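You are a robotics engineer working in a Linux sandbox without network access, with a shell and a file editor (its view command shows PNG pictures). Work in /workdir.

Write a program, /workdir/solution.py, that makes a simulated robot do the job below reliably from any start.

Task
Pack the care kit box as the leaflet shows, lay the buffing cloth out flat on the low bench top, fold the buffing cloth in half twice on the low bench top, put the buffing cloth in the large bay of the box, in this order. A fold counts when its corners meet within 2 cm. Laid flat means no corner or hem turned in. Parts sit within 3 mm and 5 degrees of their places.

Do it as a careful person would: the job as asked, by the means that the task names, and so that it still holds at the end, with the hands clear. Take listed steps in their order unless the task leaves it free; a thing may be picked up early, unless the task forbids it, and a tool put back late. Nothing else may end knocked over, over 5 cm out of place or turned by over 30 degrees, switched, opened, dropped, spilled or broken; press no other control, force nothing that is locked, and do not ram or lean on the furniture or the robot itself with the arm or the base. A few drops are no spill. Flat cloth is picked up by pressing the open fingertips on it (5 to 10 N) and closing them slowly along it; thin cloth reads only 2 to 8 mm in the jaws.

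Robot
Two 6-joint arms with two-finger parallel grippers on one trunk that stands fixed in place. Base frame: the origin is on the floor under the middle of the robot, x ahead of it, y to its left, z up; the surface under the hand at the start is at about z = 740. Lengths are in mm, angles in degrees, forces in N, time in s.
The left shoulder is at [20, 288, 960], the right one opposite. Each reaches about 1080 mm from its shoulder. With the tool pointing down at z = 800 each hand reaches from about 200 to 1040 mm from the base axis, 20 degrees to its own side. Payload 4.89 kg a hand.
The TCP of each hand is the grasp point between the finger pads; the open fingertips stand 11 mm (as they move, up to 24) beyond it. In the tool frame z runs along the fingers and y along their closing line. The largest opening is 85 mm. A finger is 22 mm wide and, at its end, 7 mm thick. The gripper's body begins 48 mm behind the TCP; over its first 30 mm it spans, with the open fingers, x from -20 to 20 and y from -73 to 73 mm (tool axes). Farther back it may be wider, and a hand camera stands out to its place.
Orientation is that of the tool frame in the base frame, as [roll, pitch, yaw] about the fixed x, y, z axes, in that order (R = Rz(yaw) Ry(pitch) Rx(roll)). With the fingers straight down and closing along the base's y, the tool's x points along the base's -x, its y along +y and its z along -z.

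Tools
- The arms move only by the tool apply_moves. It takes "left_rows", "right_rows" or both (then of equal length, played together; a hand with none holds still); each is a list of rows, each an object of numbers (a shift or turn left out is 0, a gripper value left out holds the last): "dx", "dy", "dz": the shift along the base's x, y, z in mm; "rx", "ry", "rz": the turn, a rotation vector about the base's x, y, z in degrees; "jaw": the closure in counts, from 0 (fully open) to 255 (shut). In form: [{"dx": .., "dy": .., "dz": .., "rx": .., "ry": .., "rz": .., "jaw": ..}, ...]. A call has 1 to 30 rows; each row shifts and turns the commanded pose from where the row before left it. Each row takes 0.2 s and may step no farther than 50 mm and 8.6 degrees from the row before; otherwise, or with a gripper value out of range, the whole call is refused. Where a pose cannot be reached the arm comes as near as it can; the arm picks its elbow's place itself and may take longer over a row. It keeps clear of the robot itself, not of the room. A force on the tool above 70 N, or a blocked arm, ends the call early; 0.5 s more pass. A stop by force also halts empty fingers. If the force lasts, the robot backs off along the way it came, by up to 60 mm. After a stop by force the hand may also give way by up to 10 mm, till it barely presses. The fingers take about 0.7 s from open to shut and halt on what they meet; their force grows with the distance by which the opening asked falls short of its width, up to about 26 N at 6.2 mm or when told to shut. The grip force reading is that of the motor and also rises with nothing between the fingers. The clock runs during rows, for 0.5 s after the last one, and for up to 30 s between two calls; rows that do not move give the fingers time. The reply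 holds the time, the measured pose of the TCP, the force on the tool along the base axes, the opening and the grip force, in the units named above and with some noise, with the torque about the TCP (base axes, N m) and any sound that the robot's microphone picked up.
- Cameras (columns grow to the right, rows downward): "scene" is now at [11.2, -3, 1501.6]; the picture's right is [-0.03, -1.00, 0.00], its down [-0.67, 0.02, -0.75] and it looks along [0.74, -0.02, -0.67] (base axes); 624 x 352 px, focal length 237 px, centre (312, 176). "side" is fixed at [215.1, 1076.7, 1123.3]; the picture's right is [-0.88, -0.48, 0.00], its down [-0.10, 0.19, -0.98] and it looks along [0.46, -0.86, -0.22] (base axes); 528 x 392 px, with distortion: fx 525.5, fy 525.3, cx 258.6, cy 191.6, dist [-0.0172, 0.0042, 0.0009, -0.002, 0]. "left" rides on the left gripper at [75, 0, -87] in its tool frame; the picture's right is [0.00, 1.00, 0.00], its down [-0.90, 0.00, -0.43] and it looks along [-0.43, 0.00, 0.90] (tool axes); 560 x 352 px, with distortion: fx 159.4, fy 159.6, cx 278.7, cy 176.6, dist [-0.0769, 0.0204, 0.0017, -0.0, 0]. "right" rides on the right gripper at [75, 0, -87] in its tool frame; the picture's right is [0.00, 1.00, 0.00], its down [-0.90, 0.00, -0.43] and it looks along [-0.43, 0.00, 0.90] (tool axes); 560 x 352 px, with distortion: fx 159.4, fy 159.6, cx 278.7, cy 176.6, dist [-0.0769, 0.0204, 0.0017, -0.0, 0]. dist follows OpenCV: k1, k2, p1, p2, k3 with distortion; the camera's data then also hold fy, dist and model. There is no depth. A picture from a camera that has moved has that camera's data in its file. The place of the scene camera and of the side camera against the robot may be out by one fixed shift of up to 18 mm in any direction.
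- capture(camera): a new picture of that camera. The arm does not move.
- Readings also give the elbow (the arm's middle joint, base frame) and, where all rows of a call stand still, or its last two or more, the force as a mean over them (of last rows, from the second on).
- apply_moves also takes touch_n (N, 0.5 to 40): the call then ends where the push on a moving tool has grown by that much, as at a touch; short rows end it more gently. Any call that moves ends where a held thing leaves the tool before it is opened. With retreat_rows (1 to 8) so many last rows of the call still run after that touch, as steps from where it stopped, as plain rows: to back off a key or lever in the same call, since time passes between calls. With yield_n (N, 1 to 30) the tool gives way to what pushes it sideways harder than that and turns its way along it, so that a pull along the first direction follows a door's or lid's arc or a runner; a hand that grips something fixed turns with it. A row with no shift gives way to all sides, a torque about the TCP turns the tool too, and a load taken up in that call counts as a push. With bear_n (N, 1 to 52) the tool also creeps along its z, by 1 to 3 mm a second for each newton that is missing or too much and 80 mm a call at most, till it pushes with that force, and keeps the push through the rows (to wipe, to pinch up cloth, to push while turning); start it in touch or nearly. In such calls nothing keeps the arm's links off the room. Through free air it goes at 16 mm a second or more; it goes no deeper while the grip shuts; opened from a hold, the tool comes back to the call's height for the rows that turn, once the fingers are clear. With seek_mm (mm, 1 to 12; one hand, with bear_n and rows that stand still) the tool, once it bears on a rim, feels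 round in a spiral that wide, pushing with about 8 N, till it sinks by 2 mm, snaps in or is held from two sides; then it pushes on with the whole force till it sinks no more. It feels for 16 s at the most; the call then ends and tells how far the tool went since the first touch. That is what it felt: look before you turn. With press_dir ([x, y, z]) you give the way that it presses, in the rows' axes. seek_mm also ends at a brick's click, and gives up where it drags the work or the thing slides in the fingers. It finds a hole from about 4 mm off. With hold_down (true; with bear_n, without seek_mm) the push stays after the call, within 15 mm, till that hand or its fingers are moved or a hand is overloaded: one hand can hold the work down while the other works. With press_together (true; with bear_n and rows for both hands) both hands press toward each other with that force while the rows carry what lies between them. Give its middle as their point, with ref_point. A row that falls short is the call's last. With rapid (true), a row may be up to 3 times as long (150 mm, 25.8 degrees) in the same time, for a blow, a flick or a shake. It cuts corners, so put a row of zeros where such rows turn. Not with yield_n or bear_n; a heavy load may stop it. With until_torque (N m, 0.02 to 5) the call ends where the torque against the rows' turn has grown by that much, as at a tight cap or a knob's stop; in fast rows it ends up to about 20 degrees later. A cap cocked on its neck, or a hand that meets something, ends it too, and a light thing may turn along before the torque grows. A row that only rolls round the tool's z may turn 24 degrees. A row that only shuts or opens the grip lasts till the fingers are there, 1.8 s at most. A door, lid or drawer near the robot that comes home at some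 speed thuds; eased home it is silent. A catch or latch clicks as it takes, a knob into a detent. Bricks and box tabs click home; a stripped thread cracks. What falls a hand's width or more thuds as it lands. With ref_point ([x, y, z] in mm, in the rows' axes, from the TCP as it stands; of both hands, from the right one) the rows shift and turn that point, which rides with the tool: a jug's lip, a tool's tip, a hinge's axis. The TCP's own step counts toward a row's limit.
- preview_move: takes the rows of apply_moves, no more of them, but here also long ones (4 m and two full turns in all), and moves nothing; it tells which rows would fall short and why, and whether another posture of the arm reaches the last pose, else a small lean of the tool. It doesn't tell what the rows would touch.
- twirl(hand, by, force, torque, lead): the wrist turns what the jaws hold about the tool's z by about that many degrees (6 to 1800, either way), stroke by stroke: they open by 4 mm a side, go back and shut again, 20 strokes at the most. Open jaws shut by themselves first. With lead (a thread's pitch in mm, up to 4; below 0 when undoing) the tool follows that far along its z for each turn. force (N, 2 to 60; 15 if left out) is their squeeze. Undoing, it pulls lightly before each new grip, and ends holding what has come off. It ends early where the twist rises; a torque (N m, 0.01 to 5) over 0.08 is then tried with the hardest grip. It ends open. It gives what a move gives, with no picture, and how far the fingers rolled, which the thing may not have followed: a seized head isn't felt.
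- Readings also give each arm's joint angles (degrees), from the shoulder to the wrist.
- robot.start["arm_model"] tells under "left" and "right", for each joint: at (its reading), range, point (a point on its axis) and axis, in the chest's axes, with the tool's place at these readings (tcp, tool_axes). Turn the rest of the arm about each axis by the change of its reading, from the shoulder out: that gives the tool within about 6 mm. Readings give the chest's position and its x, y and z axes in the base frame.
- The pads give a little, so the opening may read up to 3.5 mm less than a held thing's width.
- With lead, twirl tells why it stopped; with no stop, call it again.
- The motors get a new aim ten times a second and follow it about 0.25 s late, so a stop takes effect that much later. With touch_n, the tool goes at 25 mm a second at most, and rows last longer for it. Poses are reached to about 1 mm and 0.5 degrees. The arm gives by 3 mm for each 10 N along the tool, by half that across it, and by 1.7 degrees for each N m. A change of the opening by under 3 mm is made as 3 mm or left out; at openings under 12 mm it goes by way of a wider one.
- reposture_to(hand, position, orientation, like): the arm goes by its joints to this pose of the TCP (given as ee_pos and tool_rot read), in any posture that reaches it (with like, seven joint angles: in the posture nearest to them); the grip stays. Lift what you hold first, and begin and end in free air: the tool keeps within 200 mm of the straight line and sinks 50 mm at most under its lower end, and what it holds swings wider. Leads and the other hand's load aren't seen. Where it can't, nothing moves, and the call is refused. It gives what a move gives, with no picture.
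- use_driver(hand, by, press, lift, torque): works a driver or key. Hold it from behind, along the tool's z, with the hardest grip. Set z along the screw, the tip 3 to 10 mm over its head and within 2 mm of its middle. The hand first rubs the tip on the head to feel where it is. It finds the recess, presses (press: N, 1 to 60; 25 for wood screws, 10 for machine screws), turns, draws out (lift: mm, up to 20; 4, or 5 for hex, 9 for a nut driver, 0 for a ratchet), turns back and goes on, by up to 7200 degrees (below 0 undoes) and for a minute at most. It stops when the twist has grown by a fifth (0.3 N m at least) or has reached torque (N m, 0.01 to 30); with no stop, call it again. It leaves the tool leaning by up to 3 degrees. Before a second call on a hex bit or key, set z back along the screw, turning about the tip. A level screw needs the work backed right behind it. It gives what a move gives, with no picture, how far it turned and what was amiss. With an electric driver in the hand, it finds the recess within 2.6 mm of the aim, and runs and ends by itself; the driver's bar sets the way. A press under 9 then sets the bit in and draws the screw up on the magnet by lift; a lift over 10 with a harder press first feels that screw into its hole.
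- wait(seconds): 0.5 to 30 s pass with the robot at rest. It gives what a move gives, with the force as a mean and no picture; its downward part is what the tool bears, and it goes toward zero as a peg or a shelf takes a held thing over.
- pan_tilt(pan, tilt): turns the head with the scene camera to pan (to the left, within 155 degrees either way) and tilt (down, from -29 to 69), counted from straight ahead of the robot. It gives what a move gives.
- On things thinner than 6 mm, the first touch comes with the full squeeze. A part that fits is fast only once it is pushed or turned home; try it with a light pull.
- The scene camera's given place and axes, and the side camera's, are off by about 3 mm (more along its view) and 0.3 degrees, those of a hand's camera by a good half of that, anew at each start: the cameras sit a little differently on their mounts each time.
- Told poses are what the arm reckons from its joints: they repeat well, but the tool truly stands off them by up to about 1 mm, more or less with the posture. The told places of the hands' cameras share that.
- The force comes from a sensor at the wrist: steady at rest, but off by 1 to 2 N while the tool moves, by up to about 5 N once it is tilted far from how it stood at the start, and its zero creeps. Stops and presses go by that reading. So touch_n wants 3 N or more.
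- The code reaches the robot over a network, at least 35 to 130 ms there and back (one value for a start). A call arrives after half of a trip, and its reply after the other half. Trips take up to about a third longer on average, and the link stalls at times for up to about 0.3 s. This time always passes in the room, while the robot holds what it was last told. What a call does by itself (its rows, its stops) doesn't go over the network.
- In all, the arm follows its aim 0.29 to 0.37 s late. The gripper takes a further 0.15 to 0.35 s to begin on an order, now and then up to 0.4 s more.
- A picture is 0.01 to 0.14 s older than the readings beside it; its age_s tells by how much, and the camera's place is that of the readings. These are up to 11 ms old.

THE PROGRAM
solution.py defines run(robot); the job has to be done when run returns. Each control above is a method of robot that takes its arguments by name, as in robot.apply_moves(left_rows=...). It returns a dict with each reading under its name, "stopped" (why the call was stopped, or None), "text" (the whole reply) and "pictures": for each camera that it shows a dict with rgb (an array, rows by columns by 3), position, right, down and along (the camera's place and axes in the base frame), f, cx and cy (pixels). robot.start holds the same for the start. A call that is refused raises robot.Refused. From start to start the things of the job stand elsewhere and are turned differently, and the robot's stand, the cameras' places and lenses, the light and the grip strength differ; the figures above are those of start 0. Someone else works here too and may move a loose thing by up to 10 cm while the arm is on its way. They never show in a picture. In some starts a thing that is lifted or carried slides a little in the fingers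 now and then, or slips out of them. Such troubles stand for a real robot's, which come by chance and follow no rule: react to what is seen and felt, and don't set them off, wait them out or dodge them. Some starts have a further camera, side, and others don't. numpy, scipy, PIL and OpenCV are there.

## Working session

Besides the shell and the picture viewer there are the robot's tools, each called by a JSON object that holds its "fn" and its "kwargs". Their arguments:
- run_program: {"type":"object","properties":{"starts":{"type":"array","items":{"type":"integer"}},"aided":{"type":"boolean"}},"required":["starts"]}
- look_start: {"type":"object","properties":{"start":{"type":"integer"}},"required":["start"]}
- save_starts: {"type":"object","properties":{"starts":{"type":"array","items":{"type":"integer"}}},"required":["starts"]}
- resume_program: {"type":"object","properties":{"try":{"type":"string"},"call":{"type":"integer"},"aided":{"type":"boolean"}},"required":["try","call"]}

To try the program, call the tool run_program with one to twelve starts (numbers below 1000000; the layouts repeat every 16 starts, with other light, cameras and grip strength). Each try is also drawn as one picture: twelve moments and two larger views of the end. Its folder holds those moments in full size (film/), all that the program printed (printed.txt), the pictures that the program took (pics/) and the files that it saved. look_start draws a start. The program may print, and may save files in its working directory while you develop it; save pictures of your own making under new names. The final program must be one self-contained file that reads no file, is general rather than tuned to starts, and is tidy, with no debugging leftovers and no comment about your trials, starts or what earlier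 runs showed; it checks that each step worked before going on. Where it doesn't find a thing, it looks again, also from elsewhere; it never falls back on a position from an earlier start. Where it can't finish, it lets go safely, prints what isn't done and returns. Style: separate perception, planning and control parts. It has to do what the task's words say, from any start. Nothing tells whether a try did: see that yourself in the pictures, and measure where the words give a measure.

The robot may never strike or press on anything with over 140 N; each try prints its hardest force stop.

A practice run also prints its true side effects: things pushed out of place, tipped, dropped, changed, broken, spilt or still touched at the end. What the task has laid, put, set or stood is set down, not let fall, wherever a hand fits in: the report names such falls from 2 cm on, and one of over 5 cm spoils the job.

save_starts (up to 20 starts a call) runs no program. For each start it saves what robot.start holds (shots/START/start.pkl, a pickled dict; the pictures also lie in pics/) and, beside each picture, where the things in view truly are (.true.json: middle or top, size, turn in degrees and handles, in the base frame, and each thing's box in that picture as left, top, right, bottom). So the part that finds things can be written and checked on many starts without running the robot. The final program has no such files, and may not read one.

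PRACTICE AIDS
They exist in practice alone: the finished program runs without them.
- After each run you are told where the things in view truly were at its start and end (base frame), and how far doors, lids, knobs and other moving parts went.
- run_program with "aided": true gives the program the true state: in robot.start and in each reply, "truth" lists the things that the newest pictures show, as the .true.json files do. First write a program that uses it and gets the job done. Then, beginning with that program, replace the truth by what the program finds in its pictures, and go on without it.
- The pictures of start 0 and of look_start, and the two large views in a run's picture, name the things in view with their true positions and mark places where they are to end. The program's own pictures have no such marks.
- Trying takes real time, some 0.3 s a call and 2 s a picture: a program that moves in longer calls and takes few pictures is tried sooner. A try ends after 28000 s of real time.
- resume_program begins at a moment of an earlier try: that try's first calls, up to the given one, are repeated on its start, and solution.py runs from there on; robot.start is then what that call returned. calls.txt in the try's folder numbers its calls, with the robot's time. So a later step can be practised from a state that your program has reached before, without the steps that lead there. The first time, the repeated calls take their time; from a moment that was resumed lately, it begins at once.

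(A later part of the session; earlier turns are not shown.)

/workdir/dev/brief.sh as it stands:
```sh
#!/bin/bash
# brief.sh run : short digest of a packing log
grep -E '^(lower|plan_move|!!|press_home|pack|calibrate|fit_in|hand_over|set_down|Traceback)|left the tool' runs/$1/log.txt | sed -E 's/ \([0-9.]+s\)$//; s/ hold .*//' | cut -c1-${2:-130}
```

{"fn": "run_program", "kwargs": {"starts": [3,13,2,9,0,1,4,5], "aided": true}}

```text
start 3: the program ran to its end; ended at 402 s after 241 calls; force stops 1, the hardest at 70 N; side effects: none; picture: runs/031_start3/film.png
truly, at the start (base frame, mm): care kit box middle [863.0, 101.0, 756.0], turned 163.0 degrees; box divider middle [657.0, -458.0, 765.0], turned -90.0 degrees; well rack middle [741.0, -392.0, 767.0], turned -86.0 degrees; board oil bottle middle [827.0, -380.0, 794.0], turned 50.0 degrees; beeswax tin middle [830.0, -444.0, 769.0], turned -6.0 degrees; wax applicator middle [909.0, -534.0, 776.0], turned 166.0 degrees; sanding cork middle [746.0, -596.0, 753.0], turned 180.0 degrees; buffing cloth middle [849.0, -192.0, 758.0], its own corners [[732.0, -212.0, 741.0], [841.0, -217.0, 741.0], [972.0, -114.0, 741.0], [828.0, -244.0, 773.0]], 20% lying open; low bench top top [1010.0, -150.0, 740.0], turned -90.0 degrees; large bay of the box top [872.0, 130.0, 746.0], turned 163.0 degrees; care kit job board middle [782.0, -458.0, 750.0], turned -90.0 degrees
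truly, at the end (base frame, mm): care kit box middle [769.0, 89.0, 756.0], turned 90.0 degrees; box divider middle [701.0, 90.0, 759.0], turned 90.0 degrees; well rack middle [670.0, 89.0, 764.0], turned 90.0 degrees; board oil bottle middle [670.0, 21.0, 813.0], turned -40.0 degrees; beeswax tin middle [670.0, 71.0, 788.0], turned -96.0 degrees; wax applicator middle [671.0, 119.0, 795.0], turned 75.0 degrees; sanding cork middle [671.0, 161.0, 795.0], turned -94.0 degrees; buffing cloth middle [849.0, -192.0, 758.0], its own corners [[732.0, -212.0, 741.0], [841.0, -217.0, 741.0], [972.0, -114.0, 741.0], [828.0, -244.0, 773.0]], 20% lying open; low bench top top [1010.0, -150.0, 740.0], turned -90.0 degrees; large bay of the box top [800.0, 89.0, 746.0], turned 90.0 degrees

start 13: the program ran to its end; ended at 537 s after 290 calls; force stops 0; side effects: none; picture: runs/031_start13/film.png
truly, at the start (base frame, mm): care kit box middle [825.0, 147.0, 756.0], turned 6.0 degrees; box divider middle [671.0, -482.0, 765.0], turned -94.0 degrees; well rack middle [741.0, -488.0, 767.0], turned -94.0 degrees; board oil bottle middle [860.0, -502.0, 794.0], turned 54.0 degrees; beeswax tin middle [822.0, -598.0, 769.0], turned 63.0 degrees; wax applicator middle [1019.0, -467.0, 754.0], turned 85.0 degrees; sanding cork middle [939.0, -582.0, 776.0], turned 91.0 degrees; buffing cloth middle [911.0, -183.0, 758.0], its own corners [[794.0, -202.0, 743.0], [893.0, -187.0, 741.0], [1000.0, -85.0, 741.0], [877.0, -232.0, 770.0]], 20% lying open; low bench top top [1010.0, -150.0, 740.0], turned -90.0 degrees; large bay of the box top [828.0, 117.0, 746.0], turned 6.0 degrees; care kit job board middle [796.0, -492.0, 750.0], turned -94.0 degrees
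truly, at the end (base frame, mm): care kit box middle [772.0, 90.0, 756.0], turned 90.0 degrees; box divider middle [704.0, 90.0, 759.0], turned 90.0 degrees; well rack middle [673.0, 89.0, 764.0], turned 90.0 degrees; board oil bottle middle [674.0, 22.0, 813.0], turned -36.0 degrees; beeswax tin middle [674.0, 72.0, 788.0], turned -26.0 degrees; wax applicator middle [673.0, 119.0, 795.0], turned -25.0 degrees; sanding cork middle [674.0, 162.0, 795.0], turned 18.0 degrees; buffing cloth middle [911.0, -183.0, 758.0], its own corners [[794.0, -202.0, 743.0], [893.0, -187.0, 741.0], [1000.0, -85.0, 741.0], [877.0, -232.0, 770.0]], 20% lying open; low bench top top [1010.0, -150.0, 740.0], turned -90.0 degrees; large bay of the box top [803.0, 90.0, 746.0], turned 90.0 degrees

start 2: the program ran to its end; ended at 879 s after 519 calls; force stops 0; side effects: none; picture: runs/031_start2/film.png
truly, at the start (base frame, mm): care kit box middle [787.0, 272.0, 756.0], turned 15.0 degrees; box divider middle [630.0, -441.0, 749.0], turned 107.0 degrees; well rack middle [733.0, -365.0, 766.0], turned -91.0 degrees; board oil bottle middle [887.0, -659.0, 757.0], turned 2.0 degrees; beeswax tin middle [915.0, -533.0, 769.0], turned -25.0 degrees; wax applicator middle [898.0, -411.0, 776.0], turned -57.0 degrees; sanding cork middle [818.0, -551.0, 776.0], turned 16.0 degrees; buffing cloth middle [825.0, -179.0, 758.0], its own corners [[716.0, -192.0, 741.0], [812.0, -205.0, 741.0], [925.0, -95.0, 741.0], [829.0, -255.0, 741.0]], 26% lying open; low bench top top [1010.0, -150.0, 740.0], turned -90.0 degrees; large bay of the box top [795.0, 242.0, 746.0], turned 15.0 degrees; care kit job board middle [805.0, -485.0, 750.0], turned -90.0 degrees
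truly, at the end (base frame, mm): care kit box middle [770.0, 90.0, 756.0], turned 90.0 degrees; box divider middle [702.0, 90.0, 759.0], turned -90.0 degrees; well rack middle [671.0, 89.0, 764.0], turned 89.0 degrees; board oil bottle middle [671.0, 22.0, 813.0], turned -95.0 degrees; beeswax tin middle [672.0, 71.0, 788.0], turned -115.0 degrees; wax applicator middle [672.0, 119.0, 795.0], turned -147.0 degrees; sanding cork middle [673.0, 162.0, 795.0], turned -74.0 degrees; buffing cloth middle [825.0, -179.0, 758.0], its own corners [[716.0, -192.0, 741.0], [812.0, -205.0, 741.0], [925.0, -95.0, 741.0], [829.0, -255.0, 741.0]], 26% lying open; low bench top top [1010.0, -150.0, 740.0], turned -90.0 degrees; large bay of the box top [801.0, 90.0, 746.0], turned 90.0 degrees
truly, parts that move: cnc router emergency stop slides from 0 (shut) to 8 (open) mm: 0 at the start, 0 to 0 on the way, 0 at the end

start 9: the program ran to its end; ended at 493 s after 285 calls; force stops 0; side effects: none; picture: runs/031_start9/film.png
truly, at the start (base frame, mm): care kit box middle [859.0, 89.0, 756.0], turned 78.0 degrees; box divider middle [697.0, -520.0, 762.0], turned 94.0 degrees; well rack middle [742.0, -487.0, 767.0], turned -86.0 degrees; board oil bottle middle [847.0, -562.0, 794.0], turned 124.0 degrees; beeswax tin middle [821.0, -384.0, 769.0], turned 179.0 degrees; wax applicator middle [941.0, -464.0, 776.0], turned 96.0 degrees; sanding cork middle [801.0, -493.0, 776.0], turned -146.0 degrees; buffing cloth middle [892.0, -192.0, 759.0], its own corners [[771.0, -202.0, 745.0], [868.0, -191.0, 740.0], [1018.0, -101.0, 741.0], [854.0, -232.0, 778.0]], 21% lying open; low bench top top [1010.0, -150.0, 740.0], turned -90.0 degrees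; large bay of the box top [889.0, 82.0, 746.0], turned 78.0 degrees; care kit job board middle [797.0, -484.0, 750.0], turned -86.0 degrees
truly, at the end (base frame, mm): care kit box middle [770.0, 90.0, 756.0], turned 90.0 degrees; box divider middle [702.0, 90.0, 759.0], turned 90.0 degrees; well rack middle [672.0, 90.0, 764.0], turned 90.0 degrees; board oil bottle middle [671.0, 23.0, 813.0], turned -127.0 degrees; beeswax tin middle [672.0, 71.0, 788.0], turned -92.0 degrees; wax applicator middle [672.0, 120.0, 795.0], turned -166.0 degrees; sanding cork middle [671.0, 162.0, 795.0], turned -56.0 degrees; buffing cloth middle [892.0, -192.0, 759.0], its own corners [[771.0, -202.0, 745.0], [868.0, -191.0, 740.0], [1018.0, -101.0, 741.0], [854.0, -232.0, 778.0]], 21% lying open; low bench top top [1010.0, -150.0, 740.0], turned -90.0 degrees; large bay of the box top [801.0, 89.0, 746.0], turned 90.0 degrees
truly, parts that move: cnc router emergency stop slides from 0 (shut) to 8 (open) mm: 0 at the start, 0 to 0 on the way, 0 at the end

start 0: the program ran to its end; ended at 487 s after 286 calls; force stops 0; side effects: none; picture: runs/031_start0/film.png
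truly, at the start (base frame, mm): care kit box middle [812.0, 246.0, 756.0], turned 163.0 degrees; box divider middle [658.0, -471.0, 762.0], turned -105.0 degrees; well rack middle [750.0, -535.0, 767.0], turned -90.0 degrees; board oil bottle middle [959.0, -512.0, 794.0], turned 79.0 degrees; beeswax tin middle [847.0, -463.0, 769.0], turned 2.0 degrees; wax applicator middle [919.0, -368.0, 754.0], turned 153.0 degrees; sanding cork middle [904.0, -493.0, 776.0], turned -40.0 degrees; buffing cloth middle [836.0, -201.0, 757.0], its own corners [[710.0, -202.0, 743.0], [812.0, -231.0, 741.0], [938.0, -119.0, 741.0], [830.0, -276.0, 741.0]], 27% lying open; low bench top top [1010.0, -200.0, 740.0], turned -90.0 degrees; large bay of the box top [821.0, 276.0, 746.0], turned 163.0 degrees; care kit job board middle [805.0, -535.0, 750.0], turned -90.0 degrees
truly, at the end (base frame, mm): care kit box middle [771.0, 91.0, 756.0], turned 90.0 degrees; box divider middle [703.0, 91.0, 759.0], turned 90.0 degrees; well rack middle [673.0, 91.0, 764.0], turned 90.0 degrees; board oil bottle middle [673.0, 22.0, 813.0], turned -11.0 degrees; beeswax tin middle [672.0, 72.0, 788.0], turned -87.0 degrees; wax applicator middle [672.0, 120.0, 795.0], turned 36.0 degrees; sanding cork middle [672.0, 162.0, 795.0], turned -130.0 degrees; buffing cloth middle [836.0, -201.0, 757.0], its own corners [[710.0, -202.0, 743.0], [812.0, -231.0, 741.0], [938.0, -119.0, 741.0], [830.0, -276.0, 741.0]], 27% lying open; low bench top top [1010.0, -200.0, 740.0], turned -90.0 degrees; large bay of the box top [802.0, 91.0, 746.0], turned 90.0 degrees

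start 1: the program ran to its end; ended at 105 s after 57 calls; force stops 0; side effects: none; picture: runs/031_start1/film.png
truly, at the start (base frame, mm): care kit box middle [834.0, 56.0, 756.0], turned 132.0 degrees; box divider middle [647.0, -458.0, 762.0], turned -92.0 degrees; well rack middle [740.0, -544.0, 767.0], turned -92.0 degrees; board oil bottle middle [837.0, -602.0, 794.0], turned -126.0 degrees; beeswax tin middle [863.0, -399.0, 759.0], turned 3.0 degrees; wax applicator middle [909.0, -591.0, 776.0], turned -44.0 degrees; sanding cork middle [990.0, -432.0, 753.0], turned 94.0 degrees; buffing cloth middle [812.0, -236.0, 757.0], its own corners [[689.0, -256.0, 741.0], [796.0, -256.0, 741.0], [923.0, -152.0, 741.0], [819.0, -302.0, 741.0]], 22% lying open; low bench top top [1010.0, -200.0, 740.0], turned -90.0 degrees; large bay of the box top [857.0, 77.0, 746.0], turned 132.0 degrees; care kit job board middle [795.0, -546.0, 750.0], turned -92.0 degrees
truly, at the end (base frame, mm): care kit box middle [772.0, 90.0, 756.0], turned 90.0 degrees; box divider middle [647.0, -458.0, 762.0], turned -92.0 degrees; well rack middle [740.0, -544.0, 767.0], turned -92.0 degrees; board oil bottle middle [837.0, -602.0, 794.0], turned -126.0 degrees; beeswax tin middle [863.0, -399.0, 759.0], turned 3.0 degrees; wax applicator middle [909.0, -591.0, 776.0], turned -44.0 degrees; sanding cork middle [990.0, -432.0, 753.0], turned 94.0 degrees; buffing cloth middle [812.0, -236.0, 757.0], its own corners [[689.0, -256.0, 741.0], [796.0, -256.0, 741.0], [923.0, -152.0, 741.0], [819.0, -302.0, 741.0]], 22% lying open; low bench top top [1010.0, -200.0, 740.0], turned -90.0 degrees; large bay of the box top [803.0, 90.0, 746.0], turned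 90.0 degrees; care kit leaflet middle [1202.0, -230.0, 873.0], turned -100.0 degrees; care kit job board middle [795.0, -546.0, 750.0], turned -92.0 degrees
Not done: the divider wasn't found

start 4: the program ran to its end; ended at 986 s after 564 calls; force stops 0; side effects: none; picture: runs/031_start4/film.png
truly, at the start (base frame, mm): care kit box middle [831.0, 30.0, 756.0], turned -153.0 degrees; box divider middle [624.0, -576.0, 747.0], turned -78.0 degrees; well rack middle [725.0, -455.0, 767.0], turned 90.0 degrees; board oil bottle middle [873.0, -588.0, 794.0], turned -90.0 degrees; beeswax tin middle [799.0, -413.0, 766.0], turned -38.0 degrees; wax applicator middle [916.0, -430.0, 776.0], turned 26.0 degrees; sanding cork middle [818.0, -619.0, 776.0], turned -45.0 degrees; buffing cloth middle [846.0, -225.0, 757.0], its own corners [[738.0, -248.0, 741.0], [847.0, -235.0, 741.0], [934.0, -113.0, 746.0], [830.0, -309.0, 741.0]], 28% lying open; low bench top top [1010.0, -200.0, 740.0], turned -90.0 degrees; large bay of the box top [817.0, 58.0, 746.0], turned -153.0 degrees
truly, at the end (base frame, mm): care kit box middle [766.0, 75.0, 756.0], turned 92.0 degrees; box divider middle [698.0, 73.0, 759.0], turned -88.0 degrees; well rack middle [667.0, 72.0, 764.0], turned 92.0 degrees; board oil bottle middle [670.0, 4.0, 813.0], turned -178.0 degrees; beeswax tin middle [668.0, 54.0, 788.0], turned 138.0 degrees; wax applicator middle [666.0, 103.0, 795.0], turned -70.0 degrees; sanding cork middle [665.0, 145.0, 795.0], turned -132.0 degrees; buffing cloth middle [846.0, -225.0, 757.0], its own corners [[738.0, -248.0, 741.0], [847.0, -235.0, 741.0], [934.0, -113.0, 746.0], [830.0, -309.0, 741.0]], 28% lying open; low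 bench top top [1010.0, -200.0, 740.0], turned -90.0 degrees; large bay of the box top [796.0, 77.0, 746.0], turned 92.0 degrees
truly, parts that move: cnc router emergency stop slides from 0 (shut) to 8 (open) mm: 0 at the start, 0 to 0 on the way, 0 at the end

start 5: the program ran to its end; ended at 884 s after 464 calls; force stops 0; side effects: none; picture: runs/031_start5/film.png
truly, at the start (base frame, mm): care kit box middle [870.0, 84.0, 756.0], turned -6.0 degrees; box divider middle [652.0, -421.0, 762.0], turned -75.0 degrees; well rack middle [750.0, -485.0, 767.0], turned -90.0 degrees; board oil bottle middle [827.0, -424.0, 794.0], turned 119.0 degrees; beeswax tin middle [953.0, -364.0, 766.0], turned -157.0 degrees; wax applicator middle [891.0, -470.0, 776.0], turned 179.0 degrees; sanding cork middle [878.0, -590.0, 776.0], turned -117.0 degrees; buffing cloth middle [809.0, -201.0, 758.0], its own corners [[701.0, -221.0, 741.0], [802.0, -199.0, 741.0], [902.0, -105.0, 741.0], [800.0, -280.0, 741.0]], 26% lying open; low bench top top [1010.0, -150.0, 740.0], turned -90.0 degrees; large bay of the box top [867.0, 53.0, 746.0], turned -6.0 degrees; care kit job board middle [805.0, -485.0, 750.0], turned -90.0 degrees
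truly, at the end (base frame, mm): care kit box middle [772.0, 91.0, 756.0], turned 90.0 degrees; box divider middle [704.0, 91.0, 759.0], turned -90.0 degrees; well rack middle [674.0, 91.0, 764.0], turned 90.0 degrees; board oil bottle middle [674.0, 23.0, 813.0], turned 24.0 degrees; beeswax tin middle [690.0, -110.0, 760.0], turned 167.0 degrees; wax applicator middle [891.0, -470.0, 776.0], turned 179.0 degrees; sanding cork middle [878.0, -590.0, 776.0], turned -117.0 degrees; buffing cloth middle [809.0, -202.0, 758.0], its own corners [[701.0, -222.0, 741.0], [802.0, -199.0, 741.0], [902.0, -105.0, 741.0], [800.0, -280.0, 741.0]], 26% lying open; low bench top top [1010.0, -150.0, 740.0], turned -90.0 degrees; large bay of the box top [803.0, 91.0, 746.0], turned 90.0 degrees; care kit leaflet middle [1195.0, -150.0, 873.0], turned -90.0 degrees
truly, parts that move: cnc router emergency stop slides from 0 (shut) to 8 (open) mm: 0 at the start, 0 to 0 on the way, 0 at the end
Not done: the tin is not in its place (the tin wasn't found)
```

```bash
cd /workdir; grep -B5 -A3 -i 'above 70\|70 N\|blocked' runs/031_start3/log.txt | cut -c1-220 | head -14; grep 'stopped' runs/031_start3/log.txt | grep -v 'changed by as' | cut -c1-250; for s in 2 4 5; do echo == $s; dev/brief.sh 031_start$s 100 | grep -v -e '^fit_in True' -e '^pack' -e calib -e '^set_down' -e '^lower .* True' | sed -E 's/ x\[.*//' | uniq -c | cut -c5- | head -42; done; echo; grep refit_part runs/031_start1/log.txt | cut -c1-200
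```

```text
   . 194 321.7 r[745.2 -585.7 768.7] o46.5/0 F[0.0 0.2 1.4] {'touch_n': 6} 
   . 195 323.4 r[745.2 -585.8 768.8] o25.1/35 F[0.1 0.1 1.4]  
take [-2.68 0.00 17.85][0.00 -67.86 0.12] (0.1s)
   . 196 324.5 r[746.1 -585.6 784.0] o25.1/35 F[0.1 -0.7 0.6]  
   . 197 331.1 r[666.5 -92.9 884.8] o25.1/35 F[-0.7 -0.6 3.9]  
   . 198 332.3 r[668.8 -92.8 861.3] o25.1/34 F[-1.1 0.1 1.8] T[0.31 -0.15 0.15]  stopped in row 3 (right hand): the force on the tool passed its limit at 70 N (the reading
!! set_down FAILED a hand was stopped on its way
   . 199 333.4 r[670.4 -91.7 879.4] o25.1/35 F[-0.8 -0.5 2.0]  
   . 200 336.8 r[670.3 -109.1 910.7] o25.1/34 F[-2.5 0.0 2.2]   right hand out of reach, approached as far as the arm can: row 13 (row 13: joint 6 at its end (1 is 
   . 198 332.3 r[668.8 -92.8 861.3] o25.1/34 F[-1.1 0.1 1.8] T[0.31 -0.15 0.15]  stopped in row 3 (right hand): the force on the tool passed its limit at 70 N (the reading
!! set_down FAILED a hand was stopped on its way
== 2
  1 plan_move divider hand over tool [606.2 -382.8 764.4] z[0.25 0.02 -0.97]
  1    . 57 103.9 r[669.9 -251.8 842.6] o0.0/25 F[-1.8 -0.1 -0.4] T[0.01 -0.24 -0.09]  stopped in row 7 
  1 !! hand_over FAILED a hand was stopped on its way
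  1 plan_move divider hand over tool [664.0 -407.9 783.7] z[0.37 -0.16 -0.91]
  1 !! take FAILED the divider is not in the fingers
  1 !! locate FAILED the divider wasn't found
  1 plan_move divider set tool [668.0 -322.3 776.8] z[0.44 -0.11 -0.89]
  1 plan_move divider fit tool [650.7 -197.0 772.3] z[0.01 -0.00 -1.00]
  1 lower divider False off [0.99 -0.86 12.70]
  1 lower divider False off [-0.64 0.56 13.23]
  1 lower divider False off [-0.28 -1.25 12.71]
  1 lower divider False off [0.11 0.19 12.50]
  1 lower divider False off [-0.49 0.54 12.63]
  1 lower divider False off [0.47 -0.44 12.62]
  1 lower divider False off [1.62 0.08 12.27]
  1 lower divider False off [-2.18 -0.79 12.42]
  1 fit_in False
  1 plan_move divider fit tool [649.5 -114.5 771.7] z[0.02 0.00 -1.00]
  1 press_home divider True [702.3 88.4 759.0] yaw 90.52 tilt 0.0 TRUE [703 90 759] y-90 t0
  1 plan_move rack set tool [729.8 -363.6 790.5] z[0.00 -0.09 -1.00]
  1 plan_move rack fit tool [649.7 -149.7 782.0] z[0.00 -0.00 -1.00]
  1 press_home rack True [670.6 87.2 763.9] yaw 90.79 tilt 0.0 TRUE [672 87 764] y90 t0
  1 plan_move bottle set tool [886.8 -653.2 765.3] z[-0.01 0.37 -0.93]
  1 !! set_down FAILED the right hand did not get to its place
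  1 plan_move bottle fit tool [670.1 -109.8 803.9] z[0.00 -0.00 -1.00]
  1 press_home bottle True [670.2 20.4 813.0] yaw 90.10 tilt 0.0 TRUE [671 22 813] y-95 t0
  1 plan_move tin fit tool [911.2 -533.2 796.8] z[-0.00 -0.00 -1.00]
  1 press_home tin True [670.8 70.7 787.9] yaw 90.03 tilt 0.0 TRUE [671 71 788] y-114 t0
  1 plan_move applicator fit tool [894.3 -410.8 813.2] z[0.01 0.00 -1.00]
  1 press_home applicator True [671.0 118.8 795.0] yaw 90.10 tilt 0.0 TRUE [671 119 795] y-147 t0
  1 plan_move cork fit tool [814.1 -551.2 804.7] z[-0.00 -0.01 -1.00]
  1 press_home cork True [670.8 161.7 795.5] yaw 90.02 tilt 0.0 TRUE [673 162 795] y-74 t0
== 4
  1 plan_move divider hand over tool [606.4 -515.5 764.6] z[0.26 0.01 -0.97]
  1 hand_over 
  1 plan_move divider fit tool [670.4 -168.9 771.8] z[0.00 0.00 -1.00]
  1    . 86 165.5 r[702.7 93.9 830.0] o0.0/18 F[0.8 0.6 -0.3] T[-0.09 0.10 0.01]  stopped in row 11 (rig
  1 !! fit_in FAILED a hand was stopped on its way
  1 !! locate FAILED the divider wasn't found
  1 plan_move divider set tool [688.4 -44.7 795.0] z[-0.01 0.06 -1.00]
  1    . 136 260.2 r[670.2 -165.5 851.8] o0.0/16 F[0.3 0.9 -1.2] T[-0.15 -0.01 -0.01]  stopped in row 7 
  1 !! set_down FAILED a hand was stopped on its way
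  1 plan_move divider hand over tool [646.6 -48.3 789.0] z[0.04 0.17 -0.99]
  1 hand_over 
  1 plan_move divider fit tool [669.5 -168.6 773.1] z[0.01 -0.01 -1.00]
  1    . 200 394.6 r[668.8 -168.2 787.8] o0.0/17 F[0.1 1.4 0.1] T[-0.21 -0.01 -0.02]  stopped in row 2 (
  1 !! fit_in FAILED a hand was stopped on its way
  1 plan_move divider hand over tool [663.0 -106.9 765.0] z[-0.03 0.00 -1.00]
  1 hand_over 
  1 plan_move divider fit tool [670.3 -169.3 771.9] z[0.01 -0.00 -1.00]
  1 lower divider False off [0.60 0.42 12.31]
  1 lower divider False off [0.43 0.26 11.78]
  1 lower divider False off [-0.40 0.31 12.01]
  1 lower divider False off [0.55 -0.34 11.73]
  1 lower divider False off [-0.56 -0.60 12.09]
  1 lower divider False off [0.70 -0.28 11.89]
  1 lower divider False off [1.77 0.18 11.63]
  1 lower divider False off [-1.91 0.31 11.73]
  1 fit_in False
  1 plan_move divider fit tool [748.1 -110.4 771.9] z[-0.00 -0.00 -1.00]
  1 press_home divider True [696.4 74.7 758.9] yaw 92.21 tilt 0.0 TRUE [697 74 759] y-88 t180
  1 plan_move rack fit tool [724.5 -454.3 791.7] z[0.00 -0.00 -1.00]
  1    . 386 688.2 r[717.5 -386.7 849.3] o7.1/2 F[-0.2 1.2 0.7] T[-0.20 -0.06 0.00]  stopped in row 5 (r
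  1 !! fit_in FAILED a hand was stopped on its way
  1 plan_move rack fit tool [722.4 -453.4 791.1] z[0.00 -0.00 -1.00]
  1 press_home rack True [664.8 74.2 763.8] yaw 92.20 tilt 0.0 TRUE [665 74 764] y92 t0
  1 plan_move bottle fit tool [873.4 -586.6 812.9] z[-0.01 -0.00 -1.00]
  1 press_home bottle True [668.2 5.0 812.9] yaw 92.29 tilt 0.0 TRUE [669 5 813] y-178 t0
  1 plan_move tin set tool [798.0 -400.6 791.5] z[0.00 -0.42 -0.91]
  1 plan_move tin fit tool [688.5 -109.6 787.9] z[0.03 -0.00 -1.00]
  1 press_home tin True [666.0 55.3 787.9] yaw 92.25 tilt 0.0 TRUE [667 54 788] y139 t0
  1 plan_move applicator fit tool [915.5 -429.0 810.7] z[0.00 -0.01 -1.00]
  1 press_home applicator True [664.2 103.6 794.9] yaw 92.19 tilt 0.0 TRUE [665 104 795] y-70 t0
  1 plan_move cork fit tool [818.0 -617.3 805.0] z[0.00 -0.01 -1.00]
  1 press_home cork True [663.5 144.3 795.5] yaw 92.29 tilt 0.0 TRUE [665 145 795] y-132 t0
== 5
  1 plan_move divider fit tool [652.2 -422.5 791.5] z[0.00 0.00 -1.00]
  1    . 74 143.6 r[651.8 -422.6 807.2] o0.0/22 F[0.9 -0.8 0.4] T[0.12 0.16 0.00]  stopped in row 2 (rig
  1 !! fit_in FAILED a hand was stopped on its way
  1 plan_move divider fit tool [651.6 -422.0 790.8] z[0.00 0.00 -1.00]
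  1 press_home divider True [703.7 90.0 758.8] yaw 90.40 tilt 0.0 TRUE [704 90 759] y-90 t0
  1 plan_move rack fit tool [750.1 -485.8 790.8] z[-0.00 0.00 -1.00]
  1 press_home rack True [672.7 90.3 763.8] yaw 90.42 tilt 0.0 TRUE [673 90 764] y90 t0
  1 plan_move bottle fit tool [827.0 -424.2 811.8] z[0.01 -0.00 -1.00]
  1 press_home bottle True [673.1 21.2 812.8] yaw 90.35 tilt 0.0 TRUE [674 23 813] y24 t0
  1 plan_move tin set tool [951.5 -355.3 792.2] z[0.07 -0.22 -0.97]
  1    . 193 348.4 r[912.6 -318.2 852.0] o0.0/20 F[-0.1 -1.3 0.7] T[0.20 0.01 0.02]  stopped in row 4 (r
  1 !! set_down FAILED a hand was stopped on its way
  1 plan_move tin set tool [949.7 -317.4 768.1] z[0.04 -0.37 -0.93]
  1 !! set_down FAILED the right hand did not get to its place
  1 plan_move tin fit tool [689.8 -109.1 788.2] z[0.03 0.01 -1.00]
  1 lower tin False off [-2.64 -1.15 13.55]
  1 lower tin False off [-3.51 -0.70 13.29]
  1 lower tin False off [-0.10 1.74 13.40]
  1 fit_in False
  7 !! locate FAILED the tin wasn't found
  1 !! pack FAILED the tin is not in its place (the tin wasn't found)

refit_part rack [37, 39, 41, 43, 45] sup 0.47/136 [742.3 -508.7 766.6] yaw 87.88 tilt 0.4 col 1.01 TRUE [740 -544 767] y-92 t0 (3.2s)
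refit_part bottle [37, 39, 41, 43, 45] sup 0.87/127 [837.8 -602.4 794.8] yaw 0.00 tilt 0.6 col 1.13 TRUE [837 -602 794] y-126 t0 (1.3s)
refit_part tin [37, 39, 41, 43, 45] sup 0.67/146 [864.1 -399.7 758.6] yaw -86.72 tilt 90.0 col 0.89 TRUE [863 -399 759] y3 t90 (2.1s)
refit_part divider [37, 39, 41, 43, 45] sup 0.80/179 NO [645.0 -473.6 765.2] yaw 86.84 tilt 25.8 TRUE [647 -458 762] y-92 t0 (1.0s)
refit_part applicator [37, 39, 41, 43, 45] sup 0.42/23 [909.1 -589.2 769.2] yaw -158.90 tilt 24.7 col 1.77 TRUE [909 -591 776] y-44 t0 (1.0s)
refit_part cork [37, 39, 41, 43, 45] sup 0.85/160 [991.5 -432.4 753.1] yaw 5.03 tilt 88.7 col 1.61 TRUE [990 -432 753] y94 t90 (1.5s)
refit_part divider [37, 39, 41, 43, 45, 47, 49, 51, 53, 55] sup 0.13/16 NO [645.3 -461.4 765.6] yaw 86.96 tilt 25.3 TRUE [647 -458 762] y-92 t0 (3.6s)
```

```bash
cd /workdir && awk '/plan_move divider fit/{c++} c==1' runs/031_start2/log.txt | grep -v -e refit_box | cut -c1-170 | sed -n 1,26p; grep -A3 'plan_move cork set' runs/031_start3/log.txt | head -1; awk '/plan_move cork set/{c++} c==1' runs/031_start3/log.txt | sed -n 13,22p | cut -c1-330; awk '/plan_move tin set/{c++} c==2' runs/031_start5/log.txt | grep -v -e refit_box | cut -c1-300 | sed -n '1p;8,22p'; grep 'refit_part tin' runs/031_start5/log.txt | sed -n 4,9p | cut -c1-200
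```

```text
plan_move divider fit tool [650.7 -197.0 772.3] z[0.01 -0.00 -1.00] x[-0.00 -1.00 0.00] open 28 hold [0.0 0.0 18.9] goal [700.3 86.9 758.9] yaw -89.79 tilt 0.0 (0.1s)
   . 166 356.5 r[650.3 -197.2 900.0] o29.2/0 F[-1.0 0.0 0.0]  
   . 167 357.8 r[650.6 -197.1 837.2] o29.2/0 F[-1.0 -0.7 0.8]  
   view 168 right [648 -273 926]
   . 169 359.1 r[650.2 -197.1 802.4] o29.2/0 F[-0.7 -0.8 0.5]  
   . 170 361.2 r[650.4 -197.4 772.3] o29.2/0 F[-0.6 -1.0 0.6] {'touch_n': 6} 
   . 171 362.9 r[650.4 -197.4 772.3] o8.1/31 F[-0.7 -0.7 0.6]  
take [-0.53 0.00 18.91][0.14 -0.07 0.07] (0.1s)
   . 172 364.1 r[650.3 -197.1 787.5] o8.1/31 F[-0.4 -0.6 -1.0]  
   . 173 370.2 r[700.9 88.3 829.0] o8.1/30 F[-1.0 -0.7 -0.2]  
   view 174 right [702 163 918]
check_hold [-0.38 0.19 18.91][0.14 -0.07 -0.03] sup 1.00/18 (0.0s)
sight seat [700.8 87.2 759.1] yaw 90.22 tilt 0.0 rel [0.79 -0.42 50.97] 0.11 (0.1s)
   view 175 right [702 163 918]
check_hold [-0.55 0.13 18.91][0.14 -0.07 -0.05] sup 1.00/18 (0.0s)
sight seat [700.7 87.2 759.1] yaw 90.22 tilt 0.0 rel [0.59 -0.45 51.00] 0.13 (0.2s)
   . 176 371.8 r[700.7 88.3 809.2] o8.1/31 F[-1.7 -0.7 0.3]  
   view 177 right [702 163 898]
check_hold [-0.54 0.57 18.90][0.14 -0.06 -0.14] sup 0.89/16 (0.0s)
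sight seat [700.8 86.7 759.1] yaw 90.26 tilt 0.0 rel [1.09 -0.54 31.20] 0.19 (0.2s)
   . 178 373.2 r[700.8 88.3 809.2] o8.1/31 F[-1.6 -0.5 0.0]  
   view 179 right [702 163 898]
check_hold [-0.45 0.48 18.89][0.14 -0.05 -0.13] sup 0.89/16 (0.0s)
sight seat [700.8 86.7 759.1] yaw 90.25 tilt 0.0 rel [1.16 -0.54 31.26] 0.18 (0.1s)
   . 180 374.5 r[700.8 88.3 809.2] o8.1/31 F[-1.5 -0.8 0.3]  
   view 181 right [702 163 898]
plan_move cork set tool [746.0 -585.9 769.1] z[-0.00 -0.36 -0.93] x[0.00 0.93 -0.36] open 46 hold [16.1 0.0 9.0] goal [670.8 -110.0 767.5] yaw -80.00 tilt 0.0 (0.2s)
   . 199 333.4 r[670.4 -91.7 879.4] o25.1/35 F[-0.8 -0.5 2.0]  
   . 200 336.8 r[670.3 -109.1 910.7] o25.1/34 F[-2.5 0.0 2.2]   right hand out of reach, approached as far as the arm can: row 13 (row 13: joint 6 at its end (1 is 
   . 201 343.3 r[673.0 -119.7 838.0] o25.1/35 F[0.6 -1.4 -2.0]  
   . 202 347.1 r[675.2 -125.9 802.9] o25.1/35 F[1.1 -3.7 -3.6]  
   view 203 right [687 -178 904]
check_hold [-3.84 1.14 17.86][0.01 -67.86 0.14] sup 0.87/13 (0.0s)
   . 204 348.4 r[672.3 -124.8 786.2] o25.1/35 F[0.8 -3.9 -3.9]  
   . 205 349.8 r[672.3 -124.7 778.8] o25.1/35 F[1.7 -3.7 -3.3] T[0.70 0.18 0.18] {'touch_n': 4} stopped in row 2 (right hand): the force on the tool changed by as much as was asked; the 
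   . 206 351.1 r[672.3 -124.7 778.8] o37.0/0 F[1.8 -3.5 -3.8]  
   . 207 352.9 r[676.5 -152.1 900.2] o37.0/0 F[1.2 -4.0 -4.8]  
plan_move tin set tool [949.7 -317.4 768.1] z[0.04 -0.37 -0.93] x[-0.11 0.92 -0.37] open 60 hold [8.7 0.0 5.5] goal [690.2 -110.0 760.0] yaw -130.00 tilt 0.0 (0.1s)
   . 220 402.0 r[950.3 -317.6 769.4] o39.3/29 F[0.9 -1.1 1.5]  
take [-1.53 0.00 10.37][0.16 -68.04 -0.25] (0.1s)
   . 221 403.0 r[950.5 -317.5 784.4] o39.3/29 F[1.8 0.0 -0.3]  
   . 222 405.5 r[882.1 -261.3 834.3] o39.3/28 F[0.1 -0.7 0.8]   right hand out of reach, approached as far as the arm can: row 8 (row 8: joint 3 at its end (1 is at
   . 223 406.4 r[873.5 -256.0 832.1] o39.3/29 F[0.8 -0.5 0.5]   right hand out of reach, approached as far as the arm can: row 1 (row 1: joint 3 at its end (1 is at
!! set_down FAILED the right hand did not get to its place
   . 224 407.5 r[873.6 -256.3 834.5] o39.3/29 F[-0.1 -1.0 0.4]  
   . 225 411.7 r[685.7 -117.4 790.2] o39.3/29 F[-3.2 -0.8 -1.4]  
   view 226 right [659 -164 891]
check_hold [-2.22 0.82 10.40][0.20 -68.05 -0.20] sup 0.67/30 (0.1s)
   . 227 412.9 r[685.7 -117.2 774.0] o39.3/29 F[-2.5 0.0 -2.2]  
   . 228 414.3 r[685.5 -117.2 764.8] o39.3/28 F[-1.8 0.1 -0.3] T[0.26 -0.35 -0.27] {'touch_n': 4} stopped in row 2 (right hand): the force on the tool changed by as much as was asked; the 
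   . 229 415.6 r[685.5 -117.2 764.7] o50.8/0 F[-2.0 -0.0 -1.2]  
   . 230 417.2 r[671.8 -141.2 900.0] o50.8/0 F[-2.1 -0.5 -1.7]  
set_down  (0.1s)
refit_part tin [182, 184] sup 0.77/106 [952.7 -363.7 765.3] yaw 90.11 tilt 23.9 col 1.33 TRUE [953 -364 766] y-157 t23 (2.3s)
refit_part tin [200, 202, 204, 206, 208] sup 0.68/214 [950.5 -322.5 759.5] yaw -83.27 tilt 90.1 col 0.54 TRUE [951 -323 760] y-173 t90 (5.9s)
refit_part tin [210, 213] sup 0.65/71 [950.3 -322.9 759.4] yaw 96.52 tilt 90.0 col 0.55 TRUE [951 -323 760] y-173 t90 (3.8s)
refit_part tin [237, 239] sup 0.39/22 [690.7 -108.8 759.8] yaw -0.00 tilt 2.0 col 0.53 TRUE [691 -109 760] y169 t0 (2.5s)
refit_part tin [292, 294] sup 0.32/18 NO [699.6 -86.8 765.3] yaw -3.81 tilt 60.3 TRUE [690 -110 760] y167 t0 (3.6s)
refit_part tin [296, 298, 300, 302, 304] sup 0.36/61 NO [680.6 -554.6 761.3] yaw 32.21 tilt 170.0 TRUE [690 -110 760] y167 t0 (1.3s)
```

```bash
cd /workdir; ls; ls dev; wc -l dev/p*.py
```

```text
dev
pics
runs
shots
solution.py
start0
base0.py
brief.sh
build.sh
e1.py
e10.py
e11.py
e12.py
e13.py
e14.py
e15.py
e16.py
e17.py
e18.py
e19.py
e2.py
e20.py
e21.py
e3.py
e4.py
e5.py
e6.py
e7.py
e8.py
e9.py
last.sh
lib.py
mock.py
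mont.py
p00_head.py
p05_shapes.py
p10_view.py
p12_find.py
p14_fit.py
p16_cloth.py
p20_scene.py
p30_kin.py
p32_plan.py
p40_ctl.py
p42_eyes.py
p44_pack.py
p90_run.py
sub.py
t_find.py
t_plan.py
top.py
truth.py
v_drape.py
x_cloth.py
x_cloth2.py
x_dbg.py
x_util.py
  110 dev/p00_head.py
  161 dev/p05_shapes.py
   90 dev/p10_view.py
  199 dev/p12_find.py
   88 dev/p14_fit.py
   18 dev/p16_cloth.py
  134 dev/p20_scene.py
   51 dev/p30_kin.py
  247 dev/p32_plan.py
  138 dev/p40_ctl.py
  105 dev/p42_eyes.py
  233 dev/p44_pack.py
   33 dev/p90_run.py
 1607 total
```

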